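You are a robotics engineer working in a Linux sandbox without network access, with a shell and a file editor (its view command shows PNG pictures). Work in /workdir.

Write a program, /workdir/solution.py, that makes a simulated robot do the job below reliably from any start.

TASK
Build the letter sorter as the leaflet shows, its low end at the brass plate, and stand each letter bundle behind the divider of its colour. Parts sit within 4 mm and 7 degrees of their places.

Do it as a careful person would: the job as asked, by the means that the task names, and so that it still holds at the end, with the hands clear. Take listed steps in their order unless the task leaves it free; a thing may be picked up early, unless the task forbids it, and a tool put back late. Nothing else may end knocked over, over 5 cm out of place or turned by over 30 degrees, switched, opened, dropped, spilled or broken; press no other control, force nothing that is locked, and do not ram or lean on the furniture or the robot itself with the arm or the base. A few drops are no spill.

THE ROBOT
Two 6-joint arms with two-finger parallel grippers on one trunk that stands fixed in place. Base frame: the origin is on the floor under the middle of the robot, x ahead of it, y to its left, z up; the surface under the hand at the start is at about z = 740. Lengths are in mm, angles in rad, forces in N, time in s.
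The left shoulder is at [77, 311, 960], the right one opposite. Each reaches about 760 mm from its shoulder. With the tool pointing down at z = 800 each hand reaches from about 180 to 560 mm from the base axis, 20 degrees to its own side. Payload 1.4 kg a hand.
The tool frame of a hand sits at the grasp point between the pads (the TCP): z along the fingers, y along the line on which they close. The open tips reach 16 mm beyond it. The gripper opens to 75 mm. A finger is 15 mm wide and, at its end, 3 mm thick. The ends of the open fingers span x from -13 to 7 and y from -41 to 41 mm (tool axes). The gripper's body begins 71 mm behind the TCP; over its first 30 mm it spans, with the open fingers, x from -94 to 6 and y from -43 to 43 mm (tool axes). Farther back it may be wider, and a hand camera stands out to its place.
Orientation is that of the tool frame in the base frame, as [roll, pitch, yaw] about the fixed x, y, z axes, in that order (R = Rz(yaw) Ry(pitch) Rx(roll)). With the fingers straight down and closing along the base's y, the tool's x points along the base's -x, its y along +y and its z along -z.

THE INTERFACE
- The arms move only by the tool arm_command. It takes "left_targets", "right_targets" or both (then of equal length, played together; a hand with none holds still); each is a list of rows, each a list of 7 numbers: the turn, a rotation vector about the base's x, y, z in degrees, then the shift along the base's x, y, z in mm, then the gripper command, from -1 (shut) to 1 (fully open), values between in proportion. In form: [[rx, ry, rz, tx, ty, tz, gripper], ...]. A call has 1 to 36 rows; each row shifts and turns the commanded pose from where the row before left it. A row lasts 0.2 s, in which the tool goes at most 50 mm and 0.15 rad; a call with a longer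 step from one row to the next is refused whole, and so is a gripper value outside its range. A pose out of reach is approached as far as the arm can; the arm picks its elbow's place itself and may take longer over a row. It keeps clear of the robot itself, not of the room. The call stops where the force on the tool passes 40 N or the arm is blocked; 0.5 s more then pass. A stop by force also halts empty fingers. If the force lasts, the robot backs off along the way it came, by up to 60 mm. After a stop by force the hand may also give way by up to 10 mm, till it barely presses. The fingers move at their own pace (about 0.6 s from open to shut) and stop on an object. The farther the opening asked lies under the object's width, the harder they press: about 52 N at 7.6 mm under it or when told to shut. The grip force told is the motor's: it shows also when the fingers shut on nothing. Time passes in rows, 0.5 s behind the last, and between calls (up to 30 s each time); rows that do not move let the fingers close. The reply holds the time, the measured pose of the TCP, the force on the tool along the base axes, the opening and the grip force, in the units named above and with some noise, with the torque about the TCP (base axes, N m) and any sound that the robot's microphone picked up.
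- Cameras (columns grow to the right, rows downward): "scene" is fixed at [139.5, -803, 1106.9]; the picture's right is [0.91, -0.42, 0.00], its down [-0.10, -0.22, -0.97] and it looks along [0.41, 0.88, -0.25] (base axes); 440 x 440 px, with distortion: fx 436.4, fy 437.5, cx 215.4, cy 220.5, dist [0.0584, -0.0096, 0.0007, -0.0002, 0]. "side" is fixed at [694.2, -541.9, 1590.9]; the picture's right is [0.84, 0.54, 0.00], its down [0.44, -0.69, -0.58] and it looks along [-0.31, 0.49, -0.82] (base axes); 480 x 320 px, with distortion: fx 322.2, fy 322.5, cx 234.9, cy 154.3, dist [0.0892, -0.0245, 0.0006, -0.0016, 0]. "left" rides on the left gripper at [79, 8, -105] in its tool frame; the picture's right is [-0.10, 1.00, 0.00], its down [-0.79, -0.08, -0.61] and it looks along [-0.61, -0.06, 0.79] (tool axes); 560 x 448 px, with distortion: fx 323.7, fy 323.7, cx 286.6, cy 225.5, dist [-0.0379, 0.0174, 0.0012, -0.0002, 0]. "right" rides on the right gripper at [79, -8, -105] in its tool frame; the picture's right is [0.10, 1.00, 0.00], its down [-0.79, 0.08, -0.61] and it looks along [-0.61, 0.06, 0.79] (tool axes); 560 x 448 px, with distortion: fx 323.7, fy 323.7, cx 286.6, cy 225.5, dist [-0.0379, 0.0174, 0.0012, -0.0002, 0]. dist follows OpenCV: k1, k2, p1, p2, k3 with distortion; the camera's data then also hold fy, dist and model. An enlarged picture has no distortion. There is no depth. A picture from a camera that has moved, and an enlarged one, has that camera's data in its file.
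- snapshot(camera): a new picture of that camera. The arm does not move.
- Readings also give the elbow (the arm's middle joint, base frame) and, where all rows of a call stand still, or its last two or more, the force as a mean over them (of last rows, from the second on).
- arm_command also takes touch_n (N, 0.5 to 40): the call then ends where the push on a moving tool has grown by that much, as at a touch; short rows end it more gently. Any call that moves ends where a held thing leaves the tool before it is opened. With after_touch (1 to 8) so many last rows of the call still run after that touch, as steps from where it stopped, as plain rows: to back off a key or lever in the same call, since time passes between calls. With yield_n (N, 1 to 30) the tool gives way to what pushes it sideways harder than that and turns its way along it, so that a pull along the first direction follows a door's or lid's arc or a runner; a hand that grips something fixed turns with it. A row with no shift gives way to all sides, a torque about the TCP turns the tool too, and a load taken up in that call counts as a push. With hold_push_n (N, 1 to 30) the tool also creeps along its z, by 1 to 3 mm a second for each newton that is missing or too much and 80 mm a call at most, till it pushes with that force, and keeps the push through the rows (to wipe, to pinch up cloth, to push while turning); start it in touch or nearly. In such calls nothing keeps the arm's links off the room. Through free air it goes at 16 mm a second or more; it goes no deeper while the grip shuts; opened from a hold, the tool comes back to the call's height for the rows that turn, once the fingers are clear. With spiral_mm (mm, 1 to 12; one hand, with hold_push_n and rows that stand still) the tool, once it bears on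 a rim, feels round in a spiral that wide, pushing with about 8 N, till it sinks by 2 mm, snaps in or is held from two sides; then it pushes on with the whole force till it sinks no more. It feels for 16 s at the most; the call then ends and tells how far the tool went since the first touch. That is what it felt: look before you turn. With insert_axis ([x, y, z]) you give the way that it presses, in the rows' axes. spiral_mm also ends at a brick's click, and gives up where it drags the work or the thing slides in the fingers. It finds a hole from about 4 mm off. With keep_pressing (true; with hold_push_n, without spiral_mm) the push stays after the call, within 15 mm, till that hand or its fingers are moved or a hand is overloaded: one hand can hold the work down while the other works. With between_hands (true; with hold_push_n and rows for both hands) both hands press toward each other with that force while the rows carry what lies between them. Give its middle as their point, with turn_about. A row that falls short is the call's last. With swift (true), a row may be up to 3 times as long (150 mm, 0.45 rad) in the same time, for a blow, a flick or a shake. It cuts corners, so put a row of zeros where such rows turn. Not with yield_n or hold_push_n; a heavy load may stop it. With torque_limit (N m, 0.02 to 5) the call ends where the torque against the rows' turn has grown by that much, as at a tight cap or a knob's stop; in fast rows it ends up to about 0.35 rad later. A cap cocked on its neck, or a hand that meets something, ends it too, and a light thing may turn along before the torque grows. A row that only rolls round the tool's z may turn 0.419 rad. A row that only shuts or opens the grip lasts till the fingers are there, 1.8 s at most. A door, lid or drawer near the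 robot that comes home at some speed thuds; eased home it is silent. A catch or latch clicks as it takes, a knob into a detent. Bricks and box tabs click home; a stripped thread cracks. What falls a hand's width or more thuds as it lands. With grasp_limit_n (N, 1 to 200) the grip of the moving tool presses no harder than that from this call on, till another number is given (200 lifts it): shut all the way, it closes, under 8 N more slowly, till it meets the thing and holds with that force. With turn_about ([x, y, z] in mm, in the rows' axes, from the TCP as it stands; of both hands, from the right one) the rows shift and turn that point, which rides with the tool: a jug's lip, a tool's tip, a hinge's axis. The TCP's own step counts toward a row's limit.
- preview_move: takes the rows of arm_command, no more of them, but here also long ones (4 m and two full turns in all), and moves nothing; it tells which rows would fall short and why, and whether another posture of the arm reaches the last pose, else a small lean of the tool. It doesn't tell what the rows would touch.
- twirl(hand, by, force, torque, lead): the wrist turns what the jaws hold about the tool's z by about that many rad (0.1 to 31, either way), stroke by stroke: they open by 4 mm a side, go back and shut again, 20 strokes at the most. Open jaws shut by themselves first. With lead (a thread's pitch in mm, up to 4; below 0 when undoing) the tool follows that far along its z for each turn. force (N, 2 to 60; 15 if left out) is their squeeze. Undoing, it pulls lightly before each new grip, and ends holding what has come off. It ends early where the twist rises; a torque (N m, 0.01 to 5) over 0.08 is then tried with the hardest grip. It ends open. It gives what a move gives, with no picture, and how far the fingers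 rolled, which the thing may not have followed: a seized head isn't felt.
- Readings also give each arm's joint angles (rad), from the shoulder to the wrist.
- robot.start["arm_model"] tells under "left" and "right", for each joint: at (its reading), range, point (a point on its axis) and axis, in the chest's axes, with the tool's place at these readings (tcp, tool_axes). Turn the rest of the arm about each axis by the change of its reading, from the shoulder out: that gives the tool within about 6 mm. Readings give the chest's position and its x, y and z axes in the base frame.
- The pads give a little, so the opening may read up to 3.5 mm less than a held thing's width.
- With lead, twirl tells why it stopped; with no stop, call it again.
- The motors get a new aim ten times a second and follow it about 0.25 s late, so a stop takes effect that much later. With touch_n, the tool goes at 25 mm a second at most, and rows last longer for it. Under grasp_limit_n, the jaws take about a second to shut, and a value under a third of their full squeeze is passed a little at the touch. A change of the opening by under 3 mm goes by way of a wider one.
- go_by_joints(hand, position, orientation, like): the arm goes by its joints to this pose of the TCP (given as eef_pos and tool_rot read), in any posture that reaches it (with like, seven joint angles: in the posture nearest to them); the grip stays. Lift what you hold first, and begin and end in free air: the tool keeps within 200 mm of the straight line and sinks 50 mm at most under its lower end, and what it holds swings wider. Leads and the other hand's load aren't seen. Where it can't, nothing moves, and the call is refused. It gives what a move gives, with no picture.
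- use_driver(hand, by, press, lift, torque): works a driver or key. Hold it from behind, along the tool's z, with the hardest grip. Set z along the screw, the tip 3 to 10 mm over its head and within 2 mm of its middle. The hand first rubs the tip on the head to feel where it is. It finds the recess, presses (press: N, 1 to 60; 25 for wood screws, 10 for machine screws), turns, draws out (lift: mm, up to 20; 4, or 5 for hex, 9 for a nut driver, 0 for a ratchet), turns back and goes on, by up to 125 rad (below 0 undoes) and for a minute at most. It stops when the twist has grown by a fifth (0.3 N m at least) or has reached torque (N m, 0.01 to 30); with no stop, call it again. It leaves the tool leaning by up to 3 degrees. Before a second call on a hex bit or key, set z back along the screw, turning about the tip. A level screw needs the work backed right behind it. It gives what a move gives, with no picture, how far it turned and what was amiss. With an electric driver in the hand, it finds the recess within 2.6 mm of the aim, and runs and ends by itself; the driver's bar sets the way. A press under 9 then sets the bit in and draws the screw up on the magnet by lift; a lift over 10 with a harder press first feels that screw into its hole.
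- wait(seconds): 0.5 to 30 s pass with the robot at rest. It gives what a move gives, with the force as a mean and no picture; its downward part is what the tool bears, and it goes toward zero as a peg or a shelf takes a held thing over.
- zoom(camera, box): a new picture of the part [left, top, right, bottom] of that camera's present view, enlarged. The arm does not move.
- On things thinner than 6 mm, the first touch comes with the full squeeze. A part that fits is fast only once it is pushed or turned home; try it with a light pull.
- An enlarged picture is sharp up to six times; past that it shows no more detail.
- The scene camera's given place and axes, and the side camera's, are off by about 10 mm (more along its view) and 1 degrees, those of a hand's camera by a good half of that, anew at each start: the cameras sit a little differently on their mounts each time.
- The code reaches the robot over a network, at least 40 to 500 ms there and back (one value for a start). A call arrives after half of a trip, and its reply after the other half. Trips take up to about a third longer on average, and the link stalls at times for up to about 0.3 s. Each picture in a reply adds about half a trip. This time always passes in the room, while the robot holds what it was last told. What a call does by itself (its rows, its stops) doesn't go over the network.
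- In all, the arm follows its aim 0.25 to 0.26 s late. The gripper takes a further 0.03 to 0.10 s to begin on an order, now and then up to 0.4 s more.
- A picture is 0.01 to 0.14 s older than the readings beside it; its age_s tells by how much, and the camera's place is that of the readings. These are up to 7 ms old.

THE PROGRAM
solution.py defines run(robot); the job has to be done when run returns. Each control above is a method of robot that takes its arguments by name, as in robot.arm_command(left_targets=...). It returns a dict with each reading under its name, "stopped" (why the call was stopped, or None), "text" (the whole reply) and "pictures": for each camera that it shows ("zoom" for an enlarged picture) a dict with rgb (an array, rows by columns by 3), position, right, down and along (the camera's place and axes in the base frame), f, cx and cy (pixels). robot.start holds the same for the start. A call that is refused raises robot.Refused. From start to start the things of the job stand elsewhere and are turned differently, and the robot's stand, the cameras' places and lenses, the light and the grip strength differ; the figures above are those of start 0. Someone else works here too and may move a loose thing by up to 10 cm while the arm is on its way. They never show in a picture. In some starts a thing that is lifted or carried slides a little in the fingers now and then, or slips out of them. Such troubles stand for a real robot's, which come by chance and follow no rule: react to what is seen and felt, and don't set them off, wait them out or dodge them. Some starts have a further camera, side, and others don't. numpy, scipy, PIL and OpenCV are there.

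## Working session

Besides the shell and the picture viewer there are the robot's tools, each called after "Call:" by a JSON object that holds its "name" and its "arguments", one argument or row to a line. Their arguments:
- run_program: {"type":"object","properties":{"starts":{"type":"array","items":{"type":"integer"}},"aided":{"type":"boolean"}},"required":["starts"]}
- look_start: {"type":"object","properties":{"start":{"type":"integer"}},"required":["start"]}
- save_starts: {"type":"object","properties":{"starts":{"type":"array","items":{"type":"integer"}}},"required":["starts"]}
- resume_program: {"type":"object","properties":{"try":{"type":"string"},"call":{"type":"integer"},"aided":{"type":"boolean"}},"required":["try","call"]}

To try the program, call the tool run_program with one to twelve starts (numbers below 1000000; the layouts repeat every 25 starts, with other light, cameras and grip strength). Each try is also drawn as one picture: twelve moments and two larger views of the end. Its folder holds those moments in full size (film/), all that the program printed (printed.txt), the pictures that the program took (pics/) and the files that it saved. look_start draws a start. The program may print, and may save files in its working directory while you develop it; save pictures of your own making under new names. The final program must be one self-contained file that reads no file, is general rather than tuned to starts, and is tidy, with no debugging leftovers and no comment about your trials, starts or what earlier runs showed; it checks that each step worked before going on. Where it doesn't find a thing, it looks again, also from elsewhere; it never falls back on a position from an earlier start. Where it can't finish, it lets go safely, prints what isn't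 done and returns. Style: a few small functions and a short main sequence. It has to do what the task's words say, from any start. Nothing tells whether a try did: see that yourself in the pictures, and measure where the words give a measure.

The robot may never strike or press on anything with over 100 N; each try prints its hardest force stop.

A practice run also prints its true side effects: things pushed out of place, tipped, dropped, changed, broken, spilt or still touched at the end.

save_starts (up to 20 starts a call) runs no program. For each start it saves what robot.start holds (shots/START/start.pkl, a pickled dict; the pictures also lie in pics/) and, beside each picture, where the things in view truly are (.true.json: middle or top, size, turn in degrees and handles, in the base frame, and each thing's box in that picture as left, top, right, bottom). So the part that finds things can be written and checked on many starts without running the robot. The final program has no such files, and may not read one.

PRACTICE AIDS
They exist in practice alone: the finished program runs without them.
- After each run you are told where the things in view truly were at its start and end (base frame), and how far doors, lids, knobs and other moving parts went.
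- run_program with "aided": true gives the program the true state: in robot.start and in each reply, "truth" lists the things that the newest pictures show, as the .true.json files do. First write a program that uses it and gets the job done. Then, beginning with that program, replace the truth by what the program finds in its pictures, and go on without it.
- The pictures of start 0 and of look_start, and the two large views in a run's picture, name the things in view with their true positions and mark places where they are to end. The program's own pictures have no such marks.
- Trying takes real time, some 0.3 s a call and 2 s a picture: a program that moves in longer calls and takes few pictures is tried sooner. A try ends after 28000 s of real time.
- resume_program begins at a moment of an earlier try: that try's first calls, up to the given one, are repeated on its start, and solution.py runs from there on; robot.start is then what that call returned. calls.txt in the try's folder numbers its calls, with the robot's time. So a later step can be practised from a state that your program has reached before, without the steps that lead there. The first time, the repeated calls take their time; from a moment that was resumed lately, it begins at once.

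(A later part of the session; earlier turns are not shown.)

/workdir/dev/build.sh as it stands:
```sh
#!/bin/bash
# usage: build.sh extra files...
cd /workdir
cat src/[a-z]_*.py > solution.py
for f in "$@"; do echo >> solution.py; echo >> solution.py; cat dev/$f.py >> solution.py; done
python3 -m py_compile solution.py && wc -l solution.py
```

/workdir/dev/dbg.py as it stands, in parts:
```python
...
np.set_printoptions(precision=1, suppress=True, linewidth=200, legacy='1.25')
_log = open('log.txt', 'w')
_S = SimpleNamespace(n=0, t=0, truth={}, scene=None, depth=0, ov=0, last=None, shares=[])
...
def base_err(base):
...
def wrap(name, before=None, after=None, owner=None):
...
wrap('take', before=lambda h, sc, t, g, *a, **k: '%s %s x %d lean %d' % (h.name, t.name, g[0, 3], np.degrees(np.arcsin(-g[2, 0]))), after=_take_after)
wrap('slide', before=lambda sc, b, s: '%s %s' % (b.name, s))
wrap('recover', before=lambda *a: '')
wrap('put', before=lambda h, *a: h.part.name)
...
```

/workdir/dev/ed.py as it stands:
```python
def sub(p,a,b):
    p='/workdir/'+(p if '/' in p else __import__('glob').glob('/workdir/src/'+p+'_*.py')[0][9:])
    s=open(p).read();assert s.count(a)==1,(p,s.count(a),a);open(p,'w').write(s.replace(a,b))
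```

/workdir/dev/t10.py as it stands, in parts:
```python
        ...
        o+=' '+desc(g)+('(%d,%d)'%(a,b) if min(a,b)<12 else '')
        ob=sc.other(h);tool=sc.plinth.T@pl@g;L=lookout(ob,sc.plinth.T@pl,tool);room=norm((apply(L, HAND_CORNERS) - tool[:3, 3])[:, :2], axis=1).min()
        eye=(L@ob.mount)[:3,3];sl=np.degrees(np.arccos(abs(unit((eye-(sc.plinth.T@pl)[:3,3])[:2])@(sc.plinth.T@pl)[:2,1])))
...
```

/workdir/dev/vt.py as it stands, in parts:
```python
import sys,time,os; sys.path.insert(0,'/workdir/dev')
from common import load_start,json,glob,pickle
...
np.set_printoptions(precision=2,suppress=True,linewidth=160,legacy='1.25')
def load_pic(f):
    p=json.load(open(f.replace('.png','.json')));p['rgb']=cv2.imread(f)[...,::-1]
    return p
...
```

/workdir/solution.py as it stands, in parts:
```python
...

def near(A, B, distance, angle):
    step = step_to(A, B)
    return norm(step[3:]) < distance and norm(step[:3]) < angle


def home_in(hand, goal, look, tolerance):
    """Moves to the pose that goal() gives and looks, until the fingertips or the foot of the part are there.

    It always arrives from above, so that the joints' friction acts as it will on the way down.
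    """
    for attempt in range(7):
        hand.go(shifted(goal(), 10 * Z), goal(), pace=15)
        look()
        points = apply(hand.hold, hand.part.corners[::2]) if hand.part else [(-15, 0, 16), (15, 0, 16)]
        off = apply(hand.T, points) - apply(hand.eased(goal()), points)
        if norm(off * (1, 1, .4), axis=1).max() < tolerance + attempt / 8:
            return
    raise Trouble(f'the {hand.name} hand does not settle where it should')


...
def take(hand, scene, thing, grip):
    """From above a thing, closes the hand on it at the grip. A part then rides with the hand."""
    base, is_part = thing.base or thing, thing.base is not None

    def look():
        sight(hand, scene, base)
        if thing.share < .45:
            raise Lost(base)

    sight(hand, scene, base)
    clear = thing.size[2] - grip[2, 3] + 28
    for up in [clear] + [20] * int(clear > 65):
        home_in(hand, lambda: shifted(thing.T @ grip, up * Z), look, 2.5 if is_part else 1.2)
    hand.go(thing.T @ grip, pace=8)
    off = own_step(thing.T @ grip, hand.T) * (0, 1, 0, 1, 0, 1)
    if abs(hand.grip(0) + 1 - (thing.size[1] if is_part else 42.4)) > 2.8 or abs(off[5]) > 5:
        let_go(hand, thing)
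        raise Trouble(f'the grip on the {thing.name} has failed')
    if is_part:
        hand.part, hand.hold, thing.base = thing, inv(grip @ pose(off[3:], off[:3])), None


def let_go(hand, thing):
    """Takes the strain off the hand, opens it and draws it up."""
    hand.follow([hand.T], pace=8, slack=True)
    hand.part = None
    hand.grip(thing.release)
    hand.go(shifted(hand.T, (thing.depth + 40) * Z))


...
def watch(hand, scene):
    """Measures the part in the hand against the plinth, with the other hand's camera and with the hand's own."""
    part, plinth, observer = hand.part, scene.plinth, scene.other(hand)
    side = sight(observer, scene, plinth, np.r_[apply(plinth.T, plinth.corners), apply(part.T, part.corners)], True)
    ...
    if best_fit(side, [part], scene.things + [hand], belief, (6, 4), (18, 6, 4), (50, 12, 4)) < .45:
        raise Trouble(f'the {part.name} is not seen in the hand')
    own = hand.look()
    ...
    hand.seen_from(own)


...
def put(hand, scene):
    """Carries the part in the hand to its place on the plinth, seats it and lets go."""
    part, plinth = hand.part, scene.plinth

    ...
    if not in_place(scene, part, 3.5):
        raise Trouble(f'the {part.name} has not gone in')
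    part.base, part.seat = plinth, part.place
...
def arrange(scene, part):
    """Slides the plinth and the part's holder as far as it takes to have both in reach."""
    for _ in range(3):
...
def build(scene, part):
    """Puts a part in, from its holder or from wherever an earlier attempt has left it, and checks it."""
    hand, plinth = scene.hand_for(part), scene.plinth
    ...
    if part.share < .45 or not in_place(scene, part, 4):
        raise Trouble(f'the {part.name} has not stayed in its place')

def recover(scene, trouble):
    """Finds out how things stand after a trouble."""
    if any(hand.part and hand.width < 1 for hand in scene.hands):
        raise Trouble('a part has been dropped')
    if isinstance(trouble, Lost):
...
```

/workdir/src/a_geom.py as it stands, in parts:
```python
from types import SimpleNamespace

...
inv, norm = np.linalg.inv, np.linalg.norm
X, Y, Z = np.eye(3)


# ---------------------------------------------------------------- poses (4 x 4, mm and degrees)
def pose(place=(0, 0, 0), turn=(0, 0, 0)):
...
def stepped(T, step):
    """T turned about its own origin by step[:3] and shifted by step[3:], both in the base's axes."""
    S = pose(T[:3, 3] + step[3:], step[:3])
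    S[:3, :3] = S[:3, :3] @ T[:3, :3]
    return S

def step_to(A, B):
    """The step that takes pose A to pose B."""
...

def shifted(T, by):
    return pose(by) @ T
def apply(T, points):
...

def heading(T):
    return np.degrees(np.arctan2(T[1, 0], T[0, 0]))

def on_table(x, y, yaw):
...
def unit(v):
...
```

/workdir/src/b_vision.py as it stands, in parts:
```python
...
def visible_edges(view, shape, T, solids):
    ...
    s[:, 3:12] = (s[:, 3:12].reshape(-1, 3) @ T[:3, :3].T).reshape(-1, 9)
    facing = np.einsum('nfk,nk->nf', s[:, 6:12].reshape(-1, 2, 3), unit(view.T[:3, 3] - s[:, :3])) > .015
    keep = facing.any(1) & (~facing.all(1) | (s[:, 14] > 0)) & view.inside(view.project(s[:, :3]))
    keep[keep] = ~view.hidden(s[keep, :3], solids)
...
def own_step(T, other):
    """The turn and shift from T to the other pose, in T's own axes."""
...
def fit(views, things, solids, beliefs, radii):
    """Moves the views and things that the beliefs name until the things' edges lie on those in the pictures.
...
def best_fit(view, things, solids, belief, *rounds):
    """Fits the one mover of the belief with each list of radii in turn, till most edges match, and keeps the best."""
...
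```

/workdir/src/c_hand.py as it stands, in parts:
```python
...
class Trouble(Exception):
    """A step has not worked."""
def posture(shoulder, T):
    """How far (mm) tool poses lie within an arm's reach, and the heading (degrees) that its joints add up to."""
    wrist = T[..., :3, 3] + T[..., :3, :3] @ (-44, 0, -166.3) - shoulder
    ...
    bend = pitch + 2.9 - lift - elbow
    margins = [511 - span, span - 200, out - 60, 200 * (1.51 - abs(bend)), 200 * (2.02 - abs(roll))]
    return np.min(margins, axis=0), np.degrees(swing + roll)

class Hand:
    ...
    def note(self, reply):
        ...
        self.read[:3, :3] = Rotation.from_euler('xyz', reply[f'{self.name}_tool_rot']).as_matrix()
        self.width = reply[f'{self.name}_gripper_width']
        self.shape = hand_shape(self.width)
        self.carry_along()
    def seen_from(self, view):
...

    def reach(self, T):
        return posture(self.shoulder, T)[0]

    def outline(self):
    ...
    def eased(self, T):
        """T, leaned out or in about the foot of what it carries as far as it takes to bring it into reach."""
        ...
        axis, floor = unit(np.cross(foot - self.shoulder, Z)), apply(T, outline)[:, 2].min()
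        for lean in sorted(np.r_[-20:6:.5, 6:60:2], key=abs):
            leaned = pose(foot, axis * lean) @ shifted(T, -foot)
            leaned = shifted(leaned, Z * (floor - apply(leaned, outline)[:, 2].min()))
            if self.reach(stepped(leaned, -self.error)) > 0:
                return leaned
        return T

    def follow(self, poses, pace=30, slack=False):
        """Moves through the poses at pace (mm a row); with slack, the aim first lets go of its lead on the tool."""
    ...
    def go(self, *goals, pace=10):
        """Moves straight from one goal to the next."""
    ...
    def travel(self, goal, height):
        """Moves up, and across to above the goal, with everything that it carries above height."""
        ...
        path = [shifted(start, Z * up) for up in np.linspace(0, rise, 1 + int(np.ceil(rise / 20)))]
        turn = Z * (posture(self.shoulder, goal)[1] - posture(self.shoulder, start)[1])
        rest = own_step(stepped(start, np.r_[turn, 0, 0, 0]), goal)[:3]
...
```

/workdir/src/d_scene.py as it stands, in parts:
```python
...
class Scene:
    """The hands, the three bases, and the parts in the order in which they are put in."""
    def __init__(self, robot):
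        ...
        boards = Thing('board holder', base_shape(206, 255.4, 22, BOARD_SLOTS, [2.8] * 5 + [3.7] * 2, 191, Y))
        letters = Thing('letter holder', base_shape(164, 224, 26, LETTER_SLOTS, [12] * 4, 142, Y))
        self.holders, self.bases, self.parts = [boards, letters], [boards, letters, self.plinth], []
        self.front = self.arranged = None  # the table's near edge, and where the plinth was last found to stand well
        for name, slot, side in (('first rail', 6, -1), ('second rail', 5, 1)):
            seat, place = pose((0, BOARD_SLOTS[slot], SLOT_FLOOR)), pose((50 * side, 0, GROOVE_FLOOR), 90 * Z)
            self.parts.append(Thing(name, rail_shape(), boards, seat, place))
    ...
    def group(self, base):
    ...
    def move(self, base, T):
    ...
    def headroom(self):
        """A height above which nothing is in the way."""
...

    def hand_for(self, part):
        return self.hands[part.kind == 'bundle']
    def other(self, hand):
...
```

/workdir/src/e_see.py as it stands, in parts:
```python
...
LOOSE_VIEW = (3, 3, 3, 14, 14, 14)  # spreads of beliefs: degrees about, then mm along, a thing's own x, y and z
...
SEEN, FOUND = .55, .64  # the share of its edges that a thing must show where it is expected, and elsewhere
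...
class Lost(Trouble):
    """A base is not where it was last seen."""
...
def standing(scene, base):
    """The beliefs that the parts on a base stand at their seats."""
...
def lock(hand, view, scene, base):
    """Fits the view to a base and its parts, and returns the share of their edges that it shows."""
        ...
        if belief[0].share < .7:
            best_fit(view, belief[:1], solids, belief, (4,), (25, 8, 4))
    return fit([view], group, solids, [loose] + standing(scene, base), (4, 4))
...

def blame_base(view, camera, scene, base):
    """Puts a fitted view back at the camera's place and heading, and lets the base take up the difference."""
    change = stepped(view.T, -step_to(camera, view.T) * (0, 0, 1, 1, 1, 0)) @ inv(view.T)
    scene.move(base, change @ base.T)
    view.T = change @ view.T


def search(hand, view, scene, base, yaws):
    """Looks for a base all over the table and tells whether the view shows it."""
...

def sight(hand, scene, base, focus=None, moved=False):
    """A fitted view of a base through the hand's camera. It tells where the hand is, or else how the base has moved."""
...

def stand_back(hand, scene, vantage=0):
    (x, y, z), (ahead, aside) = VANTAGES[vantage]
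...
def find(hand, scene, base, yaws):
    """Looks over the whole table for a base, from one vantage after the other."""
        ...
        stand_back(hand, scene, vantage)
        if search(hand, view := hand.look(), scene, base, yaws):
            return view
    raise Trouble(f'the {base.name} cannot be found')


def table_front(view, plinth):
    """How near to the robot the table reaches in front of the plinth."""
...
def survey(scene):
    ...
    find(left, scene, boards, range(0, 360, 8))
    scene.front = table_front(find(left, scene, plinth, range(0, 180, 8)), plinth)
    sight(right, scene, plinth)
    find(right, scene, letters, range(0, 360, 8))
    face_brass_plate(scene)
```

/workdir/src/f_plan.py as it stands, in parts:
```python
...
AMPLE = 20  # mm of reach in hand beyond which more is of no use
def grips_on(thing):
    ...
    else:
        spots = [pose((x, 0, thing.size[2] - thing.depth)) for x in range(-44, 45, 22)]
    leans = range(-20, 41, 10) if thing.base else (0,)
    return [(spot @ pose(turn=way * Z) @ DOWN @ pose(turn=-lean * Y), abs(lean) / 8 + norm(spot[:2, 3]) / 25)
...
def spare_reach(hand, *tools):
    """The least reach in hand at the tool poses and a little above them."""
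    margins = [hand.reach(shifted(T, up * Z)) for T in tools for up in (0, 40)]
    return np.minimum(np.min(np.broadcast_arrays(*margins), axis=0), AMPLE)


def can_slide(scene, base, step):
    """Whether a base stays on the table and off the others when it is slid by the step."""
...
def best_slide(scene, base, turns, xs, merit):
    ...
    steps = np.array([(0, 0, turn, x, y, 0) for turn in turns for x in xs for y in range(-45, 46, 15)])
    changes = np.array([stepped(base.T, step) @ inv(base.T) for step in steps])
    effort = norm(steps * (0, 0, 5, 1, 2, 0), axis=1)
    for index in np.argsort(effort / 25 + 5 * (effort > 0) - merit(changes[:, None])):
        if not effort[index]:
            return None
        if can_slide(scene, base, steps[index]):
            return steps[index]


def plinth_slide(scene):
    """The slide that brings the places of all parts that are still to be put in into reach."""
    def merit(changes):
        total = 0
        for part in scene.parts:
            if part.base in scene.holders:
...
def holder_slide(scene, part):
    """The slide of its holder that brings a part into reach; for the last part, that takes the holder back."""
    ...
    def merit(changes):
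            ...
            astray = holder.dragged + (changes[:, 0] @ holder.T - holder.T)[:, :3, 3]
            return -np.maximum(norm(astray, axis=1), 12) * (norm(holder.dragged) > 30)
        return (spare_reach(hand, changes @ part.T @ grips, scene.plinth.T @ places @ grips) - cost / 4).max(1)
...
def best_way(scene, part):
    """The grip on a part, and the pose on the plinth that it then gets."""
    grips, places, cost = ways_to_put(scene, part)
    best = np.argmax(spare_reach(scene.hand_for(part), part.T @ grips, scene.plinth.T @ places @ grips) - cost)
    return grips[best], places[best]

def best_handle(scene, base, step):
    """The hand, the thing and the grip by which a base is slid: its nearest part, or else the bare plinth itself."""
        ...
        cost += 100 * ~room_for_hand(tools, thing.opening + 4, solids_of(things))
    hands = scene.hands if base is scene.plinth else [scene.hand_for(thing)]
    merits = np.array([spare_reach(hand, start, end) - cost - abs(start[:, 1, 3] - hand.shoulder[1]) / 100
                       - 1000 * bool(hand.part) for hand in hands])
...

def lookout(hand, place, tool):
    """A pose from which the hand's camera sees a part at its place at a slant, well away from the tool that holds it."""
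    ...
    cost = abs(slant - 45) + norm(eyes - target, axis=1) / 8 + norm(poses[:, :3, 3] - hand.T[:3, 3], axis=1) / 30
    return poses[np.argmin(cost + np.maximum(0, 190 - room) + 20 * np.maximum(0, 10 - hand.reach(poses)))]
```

```bash
cd /workdir; cp -r src dev/src_013; cat > /tmp/e1.py <<'E'
import sys; sys.path.insert(0,'/workdir/dev')
from ed import sub
sub('a','''    S = pose(T[:3, 3] + step[3:], step[:3])
    S[:3, :3] = S[:3, :3] @ T[:3, :3]
    return S''','''    S = pose(turn=step[:3]) @ T
    S[..., :3, 3] = T[..., :3, 3] + step[3:]
    return S''')
sub('a','''def heading(T):
    return np.degrees(np.arctan2(T[1, 0], T[0, 0]))''','''def bearing(v):
    return np.degrees(np.arctan2(v[1], v[0]))''')
sub('a','''X, Y, Z = np.eye(3)
''','''X, Y, Z = np.eye(3)
FLAT = np.array([0, 0, 1, 1, 1, 0])  # the part of a step that keeps a thing on the table
''')
sub('a','''def shifted(T, by):''','''def near(A, B, distance, angle):
    step = step_to(A, B)
    return norm(step[3:]) < distance and norm(step[:3]) < angle


def shifted(T, by):''')
sub('b','''    facing = np.einsum('nfk,nk->nf', s[:, 6:12].reshape(-1, 2, 3), unit(view.T[:3, 3] - s[:, :3])) > .015
''','''    grazing = np.where((s[:, 6:9] == s[:, 9:12]).all(1, keepdims=True), .2, .05)
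    facing = np.einsum('nfk,nk->nf', s[:, 6:12].reshape(-1, 2, 3), unit(view.T[:3, 3] - s[:, :3])) > grazing
''')
# hands
sub('c','''    """How far (mm) tool poses lie within an arm's reach, and the heading (degrees) that its joints add up to."""''',
'''    """How far (mm) tool poses lie within an arm's reach, and the swing and the roll (degrees) that they take."""''')
sub('c''',''', 200 * (1.51 - abs(bend)), 200 * (2.02 - abs(roll))]
    return np.min(margins, axis=0), np.degrees(swing + roll)''',''', 200 * (1.51 - abs(bend))]
    return np.min(margins, axis=0), np.degrees(swing), np.degrees(roll)''')
sub('c','''        self.width = reply[f'{self.name}_gripper_width']
''','''        self.width, self.force = reply[f'{self.name}_gripper_width'], reply[f'{self.name}_ft_force']
''')
sub('c','''    def reach(self, T):
        return posture(self.shoulder, T)[0]
''','''    def posture(self, T):
        return posture(self.shoulder, stepped(T, -self.error))

    def reach(self, T):
        margin, _, roll = self.posture(T)
        return np.minimum(margin, 7 * (113 - abs(roll)))
''')
sub('c','''        for lean in sorted(np.r_[-20:6:.5, 6:60:2], key=abs):
            leaned = pose(foot, axis * lean) @ shifted(T, -foot)
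            leaned = shifted(leaned, Z * (floor - apply(leaned, outline)[:, 2].min()))
            if self.reach(stepped(leaned, -self.error)) > 0:
                return leaned
        return T
''','''        trials = []
        for lean in sorted(np.r_[-20:6:.5, 6:60:2], key=abs):
            leaned = pose(foot, axis * lean) @ shifted(T, -foot)
            trials.append(shifted(leaned, Z * (floor - apply(leaned, outline)[:, 2].min())))
            if self.posture(trials[-1])[0] > 0:
                break
        return trials[self.posture(np.array(trials))[0].argmax()]
''')
sub('c','''        turn = Z * (posture(self.shoulder, goal)[1] - posture(self.shoulder, start)[1])''','''        turn = Z * (sum(self.posture(goal)[1:]) - sum(self.posture(start)[1:]))''')
sub('d','''[12] * 4, 142, Y))''','''[12.6] * 4, 147, Y))''')
sub('d','''        self.front = self.arranged = None  # the table's near edge, and where the plinth was last found to stand well
''','''        self.front = self.arranged = None  # the table's near edge, and where the plinth was last found to stand well
        self.troubles, self.random = 0, np.random.default_rng(0)
''')
sub('d','''    def hand_for(self, part):''','''    def shuffled(self, cost, spread):
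        """Costs of choices, with some chance in them for each trouble in a row, so that a retry goes another way."""
        return cost + self.troubles * spread * self.random.random(len(cost))

    def hand_for(self, part):''')
# seeing
sub('e','(4,), (25, 8, 4))','(4,), (18, 8, 4), (40, 10, 4))')
sub('e','''def blame_base(view, camera, scene, base):
    """Puts a fitted view back at the camera's place and heading, and lets the base take up the difference."""
    change = stepped(view.T, -step_to(camera, view.T) * (0, 0, 1, 1, 1, 0)) @ inv(view.T)
    scene.move(base, change @ base.T)
    view.T = change @ view.T
''','''def adopt(hand, view, scene, base):
    """Takes the hand's height and tilt from a fitted view, and the base's place on the table."""
    change = stepped(view.T, -step_to(hand.T @ hand.mount, view.T) * FLAT) @ inv(view.T)
    scene.move(base, change @ base.T)
    view.T = change @ view.T
    hand.seen_from(view)
''')
sub('e','''        blame_base(view, camera, scene, base)
        hand.seen_from(view)
    return share > FOUND''','''        adopt(hand, view, scene, base)
    return share > FOUND''')
s=open('/workdir/src/e_see.py').read()
a,b=s.index('def sight('),s.index('def stand_back')
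s=s[:a]+'''def sight(hand, scene, base, focus=None):
    """A fitted view of a base through the hand's camera."""
    view = hand.look(focus)
    share = lock(hand, view, scene, base)
    error = step_to(hand.read @ hand.mount, view.T)
    if share < SEEN or norm(error[:2]) > 10 or abs(error[5]) > 30:
        raise Lost(base)
    adopt(hand, view, scene, base)
    return view


'''+s[b:]
s=s.replace('''        if search(hand, view := hand.look(), scene, base, yaws):
            return view
    raise Trouble(f'the {base.name} cannot be found')
''','''        if search(hand, hand.look(), scene, base, yaws):
            return
    raise Trouble(f'the {base.name} cannot be found')


def find_again(scene, base):
    for hand in scene.hands:
        stand_back(hand, scene)
    hand = min(scene.hands, key=lambda hand: 1000 * bool(hand.part) - hand.side * base.T[1, 3])
    hand.opening = 75
    find(hand, scene, base, bearing(base.T[:, 0]) + np.arange(-48, 49, 8))


def square_up(scene):
    """Has the right hand find the plinth too, and turns the scene so that both hands are seen where they are read."""
    (left, right), plinth, by_left = scene.hands, scene.plinth, scene.plinth.T
    find(right, scene, plinth, bearing(by_left[:, 0]) + np.arange(-16, 17, 8))
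    seen, read = np.array([inv(by_left) @ left.T, inv(plinth.T) @ right.T]), np.array([left.read, right.read])
    T = on_table(0, 0, bearing((read[0] - read[1])[:, 3]) - bearing((seen[0] - seen[1])[:, 3]))
    T[:2, 3] = (read - T @ seen)[:, :2, 3].mean(0)
    scene.move(scene.holders[0], T @ inv(by_left) @ scene.holders[0].T)
    scene.move(plinth, T)
    for hand, relative in zip(scene.hands, seen):
        hand.error = step_to(hand.read, T @ relative)
''')
s=s.replace('''    scene.front = table_front(find(left, scene, plinth, range(0, 180, 8)), plinth)
    sight(right, scene, plinth)
    find(right, scene, letters, range(0, 360, 8))
''','''    find(left, scene, plinth, range(0, 180, 8))
    square_up(scene)
    find(right, scene, letters, range(0, 360, 8))
    scene.front = table_front(sight(left, scene, plinth), plinth)
''')
open('/workdir/src/e_see.py','w').write(s)
# planning
sub('f','range(-44, 45, 22)]','range(-66, 67, 22) if abs(x) < thing.size[0] / 2 - 12]')
sub('f','range(-20, 41, 10)','range(-40, 51, 10)')
sub('f','''    margins = [hand.reach(shifted(T, up * Z)) for T in tools for up in (0, 40)]
    return np.minimum(np.min(np.broadcast_arrays(*margins), axis=0), AMPLE)''','''    margins = [hand.reach(shifted(T, up * Z)) for T in tools for up in (0, 40)]
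    least = np.min(np.broadcast_arrays(*margins), axis=0)
    return np.minimum(least, AMPLE) + 2 * np.minimum(least, 0)''')
sub('f','''    """The least reach in hand at the tool poses and a little above them."""''','''    """The least reach in hand at the tool poses and a little above them; a lack of it counts threefold."""''')
sub('f','''    changes = np.array([stepped(base.T, step) @ inv(base.T) for step in steps])
    effort = norm(steps * (0, 0, 5, 1, 2, 0), axis=1)
    for index in np.argsort(effort / 25 + 5 * (effort > 0) - merit(changes[:, None])):
        if not effort[index]:
            return None
        if can_slide(scene, base, steps[index]):
            return steps[index]
''','''    steps = steps[[not step.any() or can_slide(scene, base, step) for step in steps]]
    changes = np.array([stepped(base.T, step) @ inv(base.T) for step in steps])
    effort = norm(steps * (0, 0, 5, 1, 2, 0), axis=1)
    best = np.argmin(effort / 25 + 5 * (effort > 0) - merit(changes[:, None]))
    return steps[best] if effort[best] else None
''')
sub('f','''        total = 0
        for part in scene.parts:''','''        total = sum(spare_reach(hand, changes[:, 0] @ scene.plinth.T @ hand.part.place @ inv(hand.hold))
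                    for hand in scene.hands if hand.part)
        for part in scene.parts:''')
sub('f','''-np.maximum(norm(astray, axis=1), 12) * (norm(holder.dragged) > 30)''','''-norm(astray, axis=1) * (norm(holder.dragged) > 25)''')
sub('f','''    best = np.argmax(spare_reach(scene.hand_for(part), part.T @ grips, scene.plinth.T @ places @ grips) - cost)
''','''    reach = spare_reach(scene.hand_for(part), part.T @ grips, scene.plinth.T @ places @ grips)
    best = np.argmax(reach - scene.shuffled(cost, 2))
''')
sub('f','''    hands = scene.hands if base is scene.plinth else [scene.hand_for(thing)]
    merits = np.array([spare_reach(hand, start, end) - cost -''','''    hands, cost = scene.hands if base is scene.plinth else [scene.hand_for(thing)], scene.shuffled(cost, 2)
    merits = np.array([spare_reach(hand, start, end) - cost -''')
sub('f','def lookout(hand, place, tool):','def lookout(hand, scene, place, tool):')
sub('f','''    return poses[np.argmin(cost + np.maximum(0, 190 - room) + 20 * np.maximum(0, 10 - hand.reach(poses)))]''','''    cost += np.maximum(0, 190 - room) + 20 * np.maximum(0, 10 - hand.reach(poses))
    return poses[np.argmin(scene.shuffled(cost, 30))]''')
E
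python3 /tmp/e1.py; cat > src/g_job.py <<'E'


# ---------------------------------------------------------------- handling things

def home_in(hand, goal, look, tolerance):
    """Moves to the pose that goal() gives and looks, until the fingertips or the foot of the part are there.

    It always arrives from above, so that the joints' friction acts as it will on the way down.
    """
    for attempt in range(7):
        hand.go(shifted(goal(), 10 * Z), goal(), pace=15)
        look()
        points = apply(hand.hold, hand.part.corners[::2]) if hand.part else [(-15, 0, 16), (15, 0, 16)]
        off = apply(hand.T, points) - apply(hand.eased(goal()), points)
        if norm(off * (1, 1, .4), axis=1).max() < tolerance + attempt / 8:
            return
    raise Trouble(f'the {hand.name} hand does not settle where it should')


def approach(hand, scene, thing, grip):
    hand.opening = thing.opening
    hand.travel(thing.T @ grip, scene.headroom())


def take(hand, scene, thing, grip):
    """From above a thing, closes the hand on it at the grip. Returns the thing's pose in the tool frame."""
    base, is_part = thing.base or thing, thing.base is not None

    def look():
        sight(hand, scene, base)
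        if thing.share < .45:
            raise Lost(base)

    sight(hand, scene, base)
    clear = thing.size[2] - grip[2, 3] + 28
    for up in [clear] + [20] * int(clear > 65):
        home_in(hand, lambda: shifted(thing.T @ grip, up * Z), look, 2.5 if is_part else 1.2)
    hand.go(thing.T @ grip, pace=8)
    off = own_step(thing.T @ grip, hand.T) * (0, 1, 0, 1, 0, 1)
    if abs(hand.grip(0) + 1 - (thing.size[1] if is_part else 42.4)) > 2.8 or abs(off[5]) > 12:
        let_go(hand, thing)
        raise Trouble(f'the grip on the {thing.name} has failed')
    return inv(grip @ pose(off[3:], off[:3]))


def let_go(hand, thing):
    """Takes the strain off the hand, opens it and draws it up."""
    hand.follow([hand.T], pace=8, slack=True)
    hand.part = None
    hand.grip(thing.release)
    hand.go(shifted(hand.T, (thing.depth + 40) * Z))


def drag(hand, scene, base, goal):
    """Takes the base that the hand has hold of to the goal, in short pulls between which the hand eases its weight off."""
    start, target, hold = hand.T, goal @ inv(base.T) @ hand.T, inv(hand.T) @ base.T
    for _ in range(int(norm(step_to(start, target)[3:]) / 25) + 8):
        step = step_to(hand.T, target)
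        length = norm(step[2:5] * (2, 1, 1))
        if length < 5:
            return
        step[2:5] *= min(1, 25 / length)
        step[5] = min(0, step[5]) + max(0, hand.force[2]) / 3
        hand.follow([stepped(hand.T, step)], pace=6)
        scene.move(base, stepped(start, step_to(start, hand.T) * FLAT) @ hold)


def slide(scene, base, step):
    """Drags a base over the table by the step, and looks where it has got to."""
    hand, thing, grip = best_handle(scene, base, step)
    if base is scene.plinth:
        stand_back(scene.other(hand), scene, 2)
    approach(hand, scene, thing, grip)
    take(hand, scene, thing, grip)
    start = base.T
    with suppress(Trouble):
        drag(hand, scene, base, stepped(start, step))
    let_go(hand, thing)
    try:
        sight(hand, scene, base)
    except Lost:
        find_again(scene, base)
    base.dragged += (base.T - start)[:3, 3]


def close_up(observer, scene, part):
    """A fitted view of the plinth, enlarged on it and on the part."""
    focus = np.concatenate([apply(thing.T, thing.corners) for thing in (scene.plinth, part)])
    return sight(observer, scene, scene.plinth, focus)


def watch(hand, scene):
    """Measures the part in the hand against the plinth, with the other hand's camera and with the hand's own."""
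    part, plinth, observer = hand.part, scene.plinth, scene.other(hand)
    side = close_up(observer, scene, part)
    belief = (part, part.T, (3, 4, 3, 12, 12, 12), None)
    if best_fit(side, [part], scene.things + [hand], belief, (6, 4), (18, 6, 4), (50, 12, 4)) < .45:
        raise Trouble(f'the {part.name} is not seen in the hand')
    own = hand.look()
    own.T = part.T @ inv(hand.hold) @ hand.mount
    beliefs = [(side, side.T, LOOSE_VIEW, None), (own, own.T, LOOSE_VIEW, None),
               (part, inv(hand.mount) @ hand.hold, (.7, 2, .7, 4, 1, 4), own)] + standing(scene, plinth)
    side.riders = side.riders + [(hand.shape, inv(side.T) @ part.T @ inv(hand.hold))]
    fit([side, own], scene.group(plinth) + [part], scene.things, beliefs, (12, 5, 4))
    hand.hold = inv(own.T @ inv(hand.mount)) @ part.T
    hand.seen_from(own)


def in_place(scene, part, aside, above):
    """Whether the corners of a part's foot lie no farther aside of and above their places, and it stands upright."""
    goal = scene.plinth.T @ part.place
    off = apply(part.T, part.corners[::2]) - apply(goal, part.corners[::2])
    return norm(off[:, :2], axis=1).max() < aside and abs(off[:, 2]).max() < above and near(part.T, goal, 9, 6.5)


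def put(hand, scene):
    """Carries the part in the hand to its place on the plinth, seats it and lets go."""
    part, plinth = hand.part, scene.plinth

    def above(up):
        return shifted(plinth.T @ part.place @ inv(hand.hold), up * Z)

    hand.travel(above(0), scene.headroom())
    watch(hand, scene)
    if not near(hand.eased(above(0)), above(0), 50, 10):
        raise Trouble(f'the place of the {part.name} is out of reach')
    for up, tolerance in part.hovers:
        home_in(hand, lambda: above(up), lambda: watch(hand, scene), tolerance)
    hand.go(above(-3), pace=5)
    watch(hand, scene)
    if not in_place(scene, part, 3.2, 7):
        raise Trouble(f'the {part.name} has not gone in')
    part.base, part.seat = plinth, part.place
    let_go(hand, part)


# ---------------------------------------------------------------- the job

def arrange(scene, part):
    """Slides the plinth and the part's holder as far as it takes to have both in reach."""
    for _ in range(3):
        if scene.arranged is not None and near(scene.arranged, scene.plinth.T, 30, 10):
            break
        if (step := plinth_slide(scene)) is None:
            scene.arranged = scene.plinth.T
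        else:
            slide(scene, scene.plinth, step)
    for _ in range(2):
        if part.base not in scene.holders or (step := holder_slide(scene, part)) is None:
            break
        slide(scene, part.base, step)


def build(scene, part):
    """Puts a part in, from its holder or from wherever an earlier attempt has left it, and checks it."""
    hand, plinth = scene.hand_for(part), scene.plinth
    observer = scene.other(hand)
    arrange(scene, part)
    if not hand.part:
        grip, part.place = best_way(scene, part)
        hand.hold = inv(grip)
        approach(hand, scene, part, grip)
    observer.opening, place = 75, plinth.T @ part.place
    observer.travel(lookout(observer, scene, place, place @ inv(hand.hold)), scene.headroom())
    if not hand.part:
        hand.hold = take(hand, scene, part, grip)
        hand.part, part.base = part, None
        hand.go(shifted(hand.T, 25 * Z), pace=6)
    sight(observer, scene, plinth)
    put(hand, scene)
    close_up(observer, scene, part)
    if part.share < .45 or not in_place(scene, part, 4, 3.5):
        raise Trouble(f'the {part.name} has not stayed in its place')


def recover(scene, trouble):
    """Finds out how things stand after a trouble."""
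    if any(hand.part and hand.width < 1 for hand in scene.hands):
        raise Trouble('a part has been dropped')
    scene.arranged = None
    if isinstance(trouble, Lost):
        find_again(scene, trouble.base)


def persist(task, scene, *arguments):
    """Does a task, and after a trouble takes stock and tries again."""
    for scene.troubles in range(8):
        try:
            return task(scene, *arguments)
        except Trouble as trouble:
            print(f'Trying again: {trouble}.')
            recover(scene, trouble)
    raise Trouble('one step fails again and again')


def run(robot):
    scene = Scene(robot)
    persist(survey, scene)
    for part in scene.parts:
        persist(build, scene, part)
    for hand in scene.hands:
        stand_back(hand, scene)
E
cat > /tmp/e2.py <<'E'
import sys; sys.path.insert(0,'/workdir/dev')
from ed import sub
sub('a','from types import SimpleNamespace','from contextlib import suppress\nfrom types import SimpleNamespace')
sub('dev/dbg.py','_log = open(','def heading(T): return bearing(T[:, 0])\n_log = open(')
sub('dev/dbg.py',"wrap('recover'","wrap('square_up', after=lambda r, sc: '%s %s %s' % (sc.hands[0].error, sc.hands[1].error, base_err(sc.plinth)))\nwrap('plinth_slide', after=lambda r, sc: str(r))\nwrap('recover'")
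sub('dev/dbg.py',"wrap('slide', before=lambda sc, b, s: '%s %s' % (b.name, s))","wrap('slide', before=lambda sc, b, s: '%s %s' % (b.name, s), after=lambda r, sc, b, s: 'dragged %s' % b.dragged)")
sub('dev/vt.py','def load_pic','def heading(T): return bearing(T[:, 0])\ndef load_pic')
sub('dev/t10.py','lookout(ob,','lookout(ob,sc,')
E
python3 /tmp/e2.py; dev/build.sh dbg; cd dev; (for g in "0 2 5" "12 23 11"; do OMP_NUM_THREADS=1 python3 t10.py $g > p_${g%% *}.txt & done; wait); cat p_0.txt p_12.txt
```

```text
1291 solution.py
0 yaw 89 P[ 10 -90   0] r 20 H[-110   45] 60/0 20/0 0/10 0/10 22/10 0/30 H[110 -45] 0/20 H[-50   0] 0/0 0/0 0/0 H[50  0] 0/0 t36
2 yaw -92 P[   0 -130   45] r 20 H[-80  45] -60/10(6,20) 60/40(20,11) H[40 15] 66/40 66/30 -22/20 -22/0 H[ 40 -45] -22/10 H[-90   0] 0/10 44/20 0/0 H[90  0] 0/0 t37
5 yaw -98 P[  0 -40  30] r 20 H[-60  15] -60/10 60/40 -66/-30 -66/-20 -22/20 0/0 H[ 60 -15] 0/10 H[-70   0] 0/10 44/20 0/0 H[70  0] 0/0 t36
12 yaw 179 P[  0 -70   0] r 20 H[-110    0] -60/10(-25,-1) 60/30 -66/40 -66/30 22/20 22/0 H[110   0] 22/10 H[-90   0] 0/10 0/10 22/10 H[90  0] 44/0 t37
23 yaw 82 P[  10 -130   30] r 0 H[-30  45] 20/10(-103,-85) H[ 0 45] 60/30 22/10 0/20 0/30 0/50 H[ 30 -45] 0/40 H[-60   0] -22/10 0/10 0/50 H[60  0] -44/0(20,11) t38
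11 yaw -99 P[ 10 -90  30] r 20 H[-60  45] 60/10(7,5) H[  0 -30] 60/40 -66/-30 0/30 -22/10 0/0 H[ 60 -15] -22/0 H[-50   0] 44/20 22/40 0/0 H[50  0] 44/0 t37
```

```bash
cd /workdir; sed -i 's/above(0), 50, 10)/above(0), 60, 12)/' src/g_job.py; dev/build.sh dbg
```

```text
1291 solution.py
```

Call:
{"name": "run_program", "arguments": {
  "starts": [0,1,2,12],
  "aided": true
}}

```text
start 0: the program ran to its end; ended at 981 s after 420 calls; force stops 0; side effects: none; picture: runs/014_start0/film.png
truly, at the start (base frame, mm): sorter plinth middle [486.0, -50.0, 752.0], turned 90.0 degrees; stepped rail middle [595.0, 212.0, 797.0], turned -84.0 degrees; stepped rail middle [632.0, 216.0, 797.0], turned -84.0 degrees; green divider middle [521.0, 205.0, 794.0], turned -84.0 degrees; yellow divider middle [411.0, 194.0, 794.0], turned -84.0 degrees; red divider middle [558.0, 209.0, 794.0], turned -84.0 degrees; blue divider middle [448.0, 198.0, 794.0], turned -84.0 degrees; black divider middle [484.0, 201.0, 794.0], turned -84.0 degrees; green letter bundle middle [551.0, -312.0, 793.0], turned -109.0 degrees; yellow letter bundle middle [441.0, -274.0, 793.0], turned -109.0 degrees; red letter bundle middle [606.0, -331.0, 793.0], turned -109.0 degrees; blue letter bundle middle [496.0, -293.0, 793.0], turned -109.0 degrees; letter holder middle [523.0, -302.0, 753.0], turned -109.0 degrees; board holder middle [521.0, 205.0, 751.0], turned -84.0 degrees
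truly, at the end (base frame, mm): sorter plinth middle [406.0, -54.0, 752.0], turned 99.0 degrees; stepped rail middle [398.0, -5.0, 799.0], turned -171.0 degrees; stepped rail middle [414.0, -103.0, 799.0], turned -171.0 degrees; green divider middle [485.0, -42.0, 812.0], turned 99.0 degrees; yellow divider middle [446.0, -48.0, 826.0], turned -81.0 degrees; red divider middle [406.0, -54.0, 840.0], turned 99.0 degrees; blue divider middle [367.0, -61.0, 854.0], turned 99.0 degrees; black divider middle [325.0, -68.0, 868.0], turned 99.0 degrees; green letter bundle middle [554.0, -326.0, 777.0], turned -102.0 degrees; yellow letter bundle middle [405.0, -274.0, 793.0], turned -110.0 degrees; red letter bundle middle [386.0, -54.0, 879.0], turned -81.0 degrees; blue letter bundle middle [348.0, -63.0, 893.0], turned 99.0 degrees; letter holder middle [488.0, -300.0, 753.0], turned -109.0 degrees; board holder middle [527.0, 217.0, 751.0], turned -85.0 degrees; sorter leaflet middle [800.0, -116.0, 873.0], turned -85.0 degrees
Trying again: the board holder is not where it was.
Trying again: the right hand was stopped: stopped in row 8 (right hand): the held thing left the tool; the commanded pose is now the measured one.
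k)
             ~^^^^^^^^^
  File "solution.py", line 1145, in recover
    raise Trouble('a part has been dropped')
<run_path>.Trouble: a part has been dropped

calls 420 t 981.0 cpu 212

start 1: the program ran to its end; ended at 930 s after 467 calls; force stops 0; side effects: none; picture: runs/014_start1/film.png
truly, at the start (base frame, mm): sorter plinth middle [506.0, 22.0, 752.0], turned -76.0 degrees; stepped rail middle [584.0, 269.0, 797.0], turned -105.0 degrees; stepped rail middle [619.0, 259.0, 797.0], turned -105.0 degrees; green divider middle [512.0, 288.0, 794.0], turned -105.0 degrees; yellow divider middle [405.0, 318.0, 794.0], turned -105.0 degrees; red divider middle [548.0, 279.0, 794.0], turned -105.0 degrees; blue divider middle [441.0, 308.0, 794.0], turned -105.0 degrees; black divider middle [477.0, 298.0, 794.0], turned -105.0 degrees; green letter bundle middle [570.0, -282.0, 793.0], turned -109.0 degrees; yellow letter bundle middle [460.0, -244.0, 793.0], turned -109.0 degrees; red letter bundle middle [625.0, -301.0, 793.0], turned -109.0 degrees; blue letter bundle middle [515.0, -263.0, 793.0], turned -109.0 degrees; letter holder middle [542.0, -273.0, 753.0], turned -109.0 degrees; board holder middle [512.0, 288.0, 751.0], turned -105.0 degrees
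truly, at the end (base frame, mm): sorter plinth middle [344.0, 50.0, 751.0], turned -88.0 degrees; stepped rail middle [345.0, 0.0, 798.0], turned 2.0 degrees; stepped rail middle [341.0, 100.0, 798.0], turned 2.0 degrees; green divider middle [263.0, 46.0, 810.0], turned -88.0 degrees; yellow divider middle [302.0, 48.0, 824.0], turned -88.0 degrees; red divider middle [340.0, 49.0, 839.0], turned -88.0 degrees; blue divider middle [382.0, 51.0, 853.0], turned -88.0 degrees; black divider middle [422.0, 53.0, 868.0], turned 92.0 degrees; green letter bundle middle [282.0, 47.0, 849.0], turned -88.0 degrees; yellow letter bundle middle [322.0, 49.0, 863.0], turned -88.0 degrees; red letter bundle middle [354.0, 176.0, 818.0], turned -126.0 degrees; blue letter bundle middle [404.0, 57.0, 893.0], turned -88.0 degrees; board holder middle [519.0, 290.0, 751.0], turned -105.0 degrees; letter holder middle [548.0, -275.0, 753.0], turned -110.0 degrees
Trying again: the first rail has not gone in.
Trying again: the letter holder is not where it was.
Trying again: the plinth is not where it was.
Trying again: the yellow bundle has not gone in.
calls 467 t 930.1 cpu 308

start 2: the program ran to its end; ended at 920 s after 425 calls; force stops 0; side effects: none; picture: runs/014_start2/film.png
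truly, at the start (base frame, mm): sorter plinth middle [535.0, -122.0, 752.0], turned -92.0 degrees; stepped rail middle [594.0, 127.0, 797.0], turned -106.0 degrees; stepped rail middle [630.0, 117.0, 797.0], turned -106.0 degrees; green divider middle [523.0, 148.0, 794.0], turned -106.0 degrees; yellow divider middle [417.0, 180.0, 794.0], turned -106.0 degrees; red divider middle [559.0, 138.0, 794.0], turned -106.0 degrees; blue divider middle [452.0, 169.0, 794.0], turned -106.0 degrees; black divider middle [488.0, 159.0, 794.0], turned -106.0 degrees; green letter bundle middle [578.0, -326.0, 793.0], turned -86.0 degrees; yellow letter bundle middle [463.0, -334.0, 793.0], turned -86.0 degrees; red letter bundle middle [636.0, -321.0, 793.0], turned -86.0 degrees; blue letter bundle middle [520.0, -330.0, 793.0], turned -86.0 degrees; letter holder middle [549.0, -328.0, 753.0], turned -86.0 degrees
truly, at the end (base frame, mm): sorter plinth middle [444.0, -31.0, 752.0], turned -91.0 degrees; stepped rail middle [444.0, -82.0, 799.0], turned -1.0 degrees; stepped rail middle [446.0, 19.0, 799.0], turned -1.0 degrees; green divider middle [365.0, -30.0, 812.0], turned -91.0 degrees; yellow divider middle [405.0, -30.0, 826.0], turned -91.0 degrees; red divider middle [445.0, -31.0, 840.0], turned 89.0 degrees; blue divider middle [485.0, -32.0, 854.0], turned 89.0 degrees; black divider middle [525.0, -33.0, 868.0], turned 89.0 degrees; green letter bundle middle [498.0, -326.0, 793.0], turned -86.0 degrees; yellow letter bundle middle [381.0, -334.0, 793.0], turned -85.0 degrees; red letter bundle middle [469.0, -29.0, 879.0], turned 89.0 degrees; blue letter bundle middle [440.0, -330.0, 793.0], turned -86.0 degrees; board holder middle [558.0, 205.0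, 751.0], turned -110.0 degrees; sorter leaflet middle [815.0, -46.0, 873.0], turned -86.0 degrees; letter holder middle [468.0, -328.0, 753.0], turned -86.0 degrees
Trying again: the first rail has not gone in.
Trying again: the second rail has not gone in.
Trying again: the red bundle has not stayed in its place.
Trying again: there is no room to grip the red bundle.
Trying again: there is no room to grip the red bundle.
Trying again: there is no room to grip the red bundle.
Trying again: there is no room to grip the red bundle.
Trying again: there is no room to grip the red bundle.
Trying again: there is no room to grip the red bundle.
Trying again: there is no room to grip the red bundle.
^^^^^^^^^^^^
  File "solution.py", line 1159, in persist
    raise Trouble('one step fails again and again')
<run_path>.Trouble: one step fails again and again

calls 425 t 919.8 cpu 250

start 12: the program ran to its end; ended at 300 s after 136 calls; force stops 0; side effects: none; picture: runs/014_start12/film.png
truly, at the start (base frame, mm): sorter plinth middle [494.0, -69.0, 752.0], turned 179.0 degrees; stepped rail middle [652.0, 210.0, 797.0], turned -97.0 degrees; stepped rail middle [689.0, 205.0, 797.0], turned -97.0 degrees; green divider middle [579.0, 219.0, 794.0], turned -97.0 degrees; yellow divider middle [469.0, 232.0, 794.0], turned -97.0 degrees; red divider middle [616.0, 214.0, 794.0], turned -97.0 degrees; blue divider middle [505.0, 228.0, 794.0], turned -97.0 degrees; black divider middle [542.0, 223.0, 794.0], turned -97.0 degrees; green letter bundle middle [579.0, -292.0, 793.0], turned -75.0 degrees; yellow letter bundle middle [467.0, -321.0, 793.0], turned -75.0 degrees; red letter bundle middle [635.0, -277.0, 793.0], turned -75.0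 degrees; blue letter bundle middle [523.0, -307.0, 793.0], turned -75.0 degrees; letter holder middle [551.0, -299.0, 753.0], turned -75.0 degrees; board holder middle [579.0, 219.0, 751.0], turned -97.0 degrees
truly, at the end (base frame, mm): sorter plinth middle [437.0, -66.0, 752.0], turned 179.0 degrees; stepped rail middle [552.0, 199.0, 797.0], turned -97.0 degrees; stepped rail middle [487.0, -67.0, 799.0], turned -91.0 degrees; green divider middle [479.0, 207.0, 794.0], turned -97.0 degrees; yellow divider middle [366.0, 206.0, 794.0], turned -97.0 degrees; red divider middle [515.0, 203.0, 794.0], turned -97.0 degrees; blue divider middle [405.0, 216.0, 794.0], turned -97.0 degrees; black divider middle [442.0, 211.0, 794.0], turned -97.0 degrees; green letter bundle middle [579.0, -292.0, 793.0], turned -75.0 degrees; yellow letter bundle middle [467.0, -321.0, 793.0], turned -75.0 degrees; red letter bundle middle [635.0, -277.0, 793.0], turned -75.0 degrees; blue letter bundle middle [523.0, -307.0, 793.0], turned -75.0 degrees; board holder middle [478.0, 208.0, 751.0], turned -97.0 degrees; letter holder middle [551.0, -299.0, 753.0], turned -75.0 degrees; sorter leaflet middle [862.0, -111.0, 873.0], turned -89.0 degrees
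Trying again: the first rail has not gone in.
Trying again: the left hand was stopped: stopped in row 10 (left hand): the held thing left the tool; the commanded pose is now the measured one.
k)
             ~^^^^^^^^^
  File "solution.py", line 1145, in recover
    raise Trouble('a part has been dropped')
<run_path>.Trouble: a part has been dropped

calls 136 t 299.5 cpu 117
```

```bash
cd /workdir; tail -42 runs/014_start0/log.txt | head -24 | cut -c1-170; echo; grep -n "build second" -A28 runs/014_start12/log.txt | cut -c1-170
```

```text
389  913    follow r 45 -> [346.5 -71.5 1036] lag [-0.1 -0.4 0.7 0.1 -0.4 -1.8] F [0 -1 -0]
390  913    sight l plinth 0.89 (8 6 9 9 9 9 8 9 8) e [1.1 -0.7 -2.2 4.8 -1.3 -2.7] err [5.3 -4.3] -0.1
391  913    watch 0.94 0.89 off [-4.5 -3.6 -1.5 1.9 1.9 111.6] hold [0.8 0.3 0 -1.3 1 0.3] err [-1.2 -0.3 0.3] yaw -0.4 tilt 6
392  919    follow r 3 -> [349.1 -67.9 1003.6] lag [-0.1 -0.1 -0.2 1.1 1.3 0.6] F [0 0 -1]
393  919    sight l plinth 0.91 (8 6 9 9 9 9 8 9 7) e [1.1 -0.7 -2.2 4.8 -1.3 -2.6] err [5.3 -4.1] -0.1
394  919    watch 0.92 0.87 off [-0.9 -0.5 0.4 -0.5 1.8 80.4] hold [0.7 0.2 0 -1.2 1.1 0.3] err [-0.7 -0.3 0.4] yaw 0.4 tilt 1
395  925    follow r 4 -> [351.9 -63.3 938.2] lag [-0.1 0.1 -0.3 0 -0.6 -0.1] F [1 1 -1]
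396  925    sight l plinth 0.89 (8 6 8 9 9 9 9 9 7) e [1.1 -0.7 -2.2 4.8 -1.3 -2.8] err [5.4 -4.3] -0.1
397  925    watch 0.93 0.90 off [-0.5 0.3 0.2 1.1 -1.9 13.9] hold [0.5 0.3 -0.1 -1.5 0.6 0.4] err [-0.8 0.2 -0.1] yaw 0.2 tilt 0
398  930    follow r 2 -> [350.9 -66.8 937.1] lag [0 0.1 -0.3 0.4 0.4 0.5] F [1 0 -0]
399  930    sight l plinth 0.90 (8 6 8 9 9 9 9 9 7) e [1.1 -0.7 -2.2 4.8 -1.3 -2.7] err [5.2 -4.3] -0.1
400  930    watch 0.89 0.90 off [0.2 0.1 -0.2 -1.1 0.5 13.5] hold [0.6 0.3 -0.2 -1.4 0.8 0.3] err [-0.5 -0.5 0.5] yaw -0.2 tilt 0
401  935    follow r 1 -> [351.2 -64.8 923.3] lag [0.1 0 -0.1 0.1 -0.6 -2.3] F [0 2 4]
402  935    sight l plinth 0.90 (8 6 9 9 9 9 9 9 7) e [1.1 -0.7 -2.2 4.8 -1.3 -2.6] err [5.3 -4.5] -0.1
403  935    watch 0.91 0.91 off [-0.1 0.1 -0.2 -0.4 -1.1 0.1] hold [0.6 0.3 -0.1 -1.4 0.8 0.4] err [-0.6 0.3 0.1] yaw -0.2 tilt 0
403  935    let_go
404  940     follow r 1 -> [352.3 -66 924.1] lag [0.1 0 -0.3 0.6 -1 -0.3] F [-2 -1 -2]
405  942     grip r 26 -> 26.7
406  944     follow r 3 -> [353.5 -67.3 978.8] lag [0.1 0.1 -0.3 -0.6 0.3 -1] F [-1 0 -1]
407  944   sight l plinth 0.92 (8 6 9 9 9 9 9 9 8 9) e [1.1 -0.8 -2.2 4.8 -1.3 -2.7] err [5.5 -4.6] -0.1
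407  944  build green bundle
409  958   follow r 36 -> [509.2 -356.9 987.5] lag [-0.2 0.2 -0.5 -1 0.6 -0.5] F [-2 0 -1]
410  961   follow l 4 -> [260.3 135.7 1011.9] lag [0.1 -0.3 0.3 2.4 -0.5 1.4] F [0 0 0]
410  961   take right green bundle x 44 lean 0

160:126  280  build second rail
161-127  285   follow l 13 -> [539.4 139.2 894] lag [0.2 0 0.1 1.8 1.2 -1.9] F [-1 0 0]
162-128  287   follow r 6 -> [228 -282.4 986.1] lag [-0.1 0.1 0.1 1.1 2.5 1.2] F [0 1 -1]
163-128  287   take left second rail x 60 lean 30
164-129  287    sight l board 0.90 (8 9 8 7 9 8 0) e [-1.3 1.1 -4.1 4.8 8.4 -2.5] err [3.9 6.3] -1.3
165-130  289    follow l 2 -> [548.6 145.9 872.9] lag [-0.3 -0.1 -0.1 -0.6 -0.9 0.9] F [-4 0 -0]
166-131  289    sight l board 0.87 (8 8 8 5 9 8 0) e [-1.5 1.2 -4.1 4.7 8.2 -2.2] err [4.7 6.8] -1.1
167-132  292    follow l 3 -> [547.2 145.8 821.1] lag [-0.5 -0.3 0.1 0.7 -0.1 -0.4] F [1 -1 0]
168-133  294    grip l 0 -> 5.3
169-133  294   take width 5.3 off [0.3 0.1 0 -1.2 -0.3 -0.2]
170-134  296   follow l 2 -> [547.7 145.9 842.8] lag [-0.4 -0.2 0 0.2 -0.2 2.9] F [5 0 -1]
171-135  296   sight r plinth 0.85 (9 7) e [0.6 0.2 0.3 -1 1.1 -0.5] err [0.4 -2.7] -0.8
172-135  296   put second rail
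173-136  300    STOPPED stopped in row 10 (left hand): the held thing left the tool; the commanded pose is now the measured one t: 299.5 | left_eef_pos: [537.4, 136.8, 95
174-136  300    !! follow the left hand was stopped: stopped in row 10 (left hand): the held thing left the tool; the commanded pose is now the measured one
175-136  300    !! put the left hand was stopped: stopped in row 10 (left hand): the held thing left the tool; the commanded pose is now the measured one
176-136  300   !! build the left hand was stopped: stopped in row 10 (left hand): the held thing left the tool; the commanded pose is now the measured one
177-136  300  recover
178-136  300   !! recover a part has been dropped
179-136  300  Traceback (most recent call last): File "solution.py", line 1155, in persist return task(scene, *arguments) File "solution.py", line 1227, in g try: r = f(*
```

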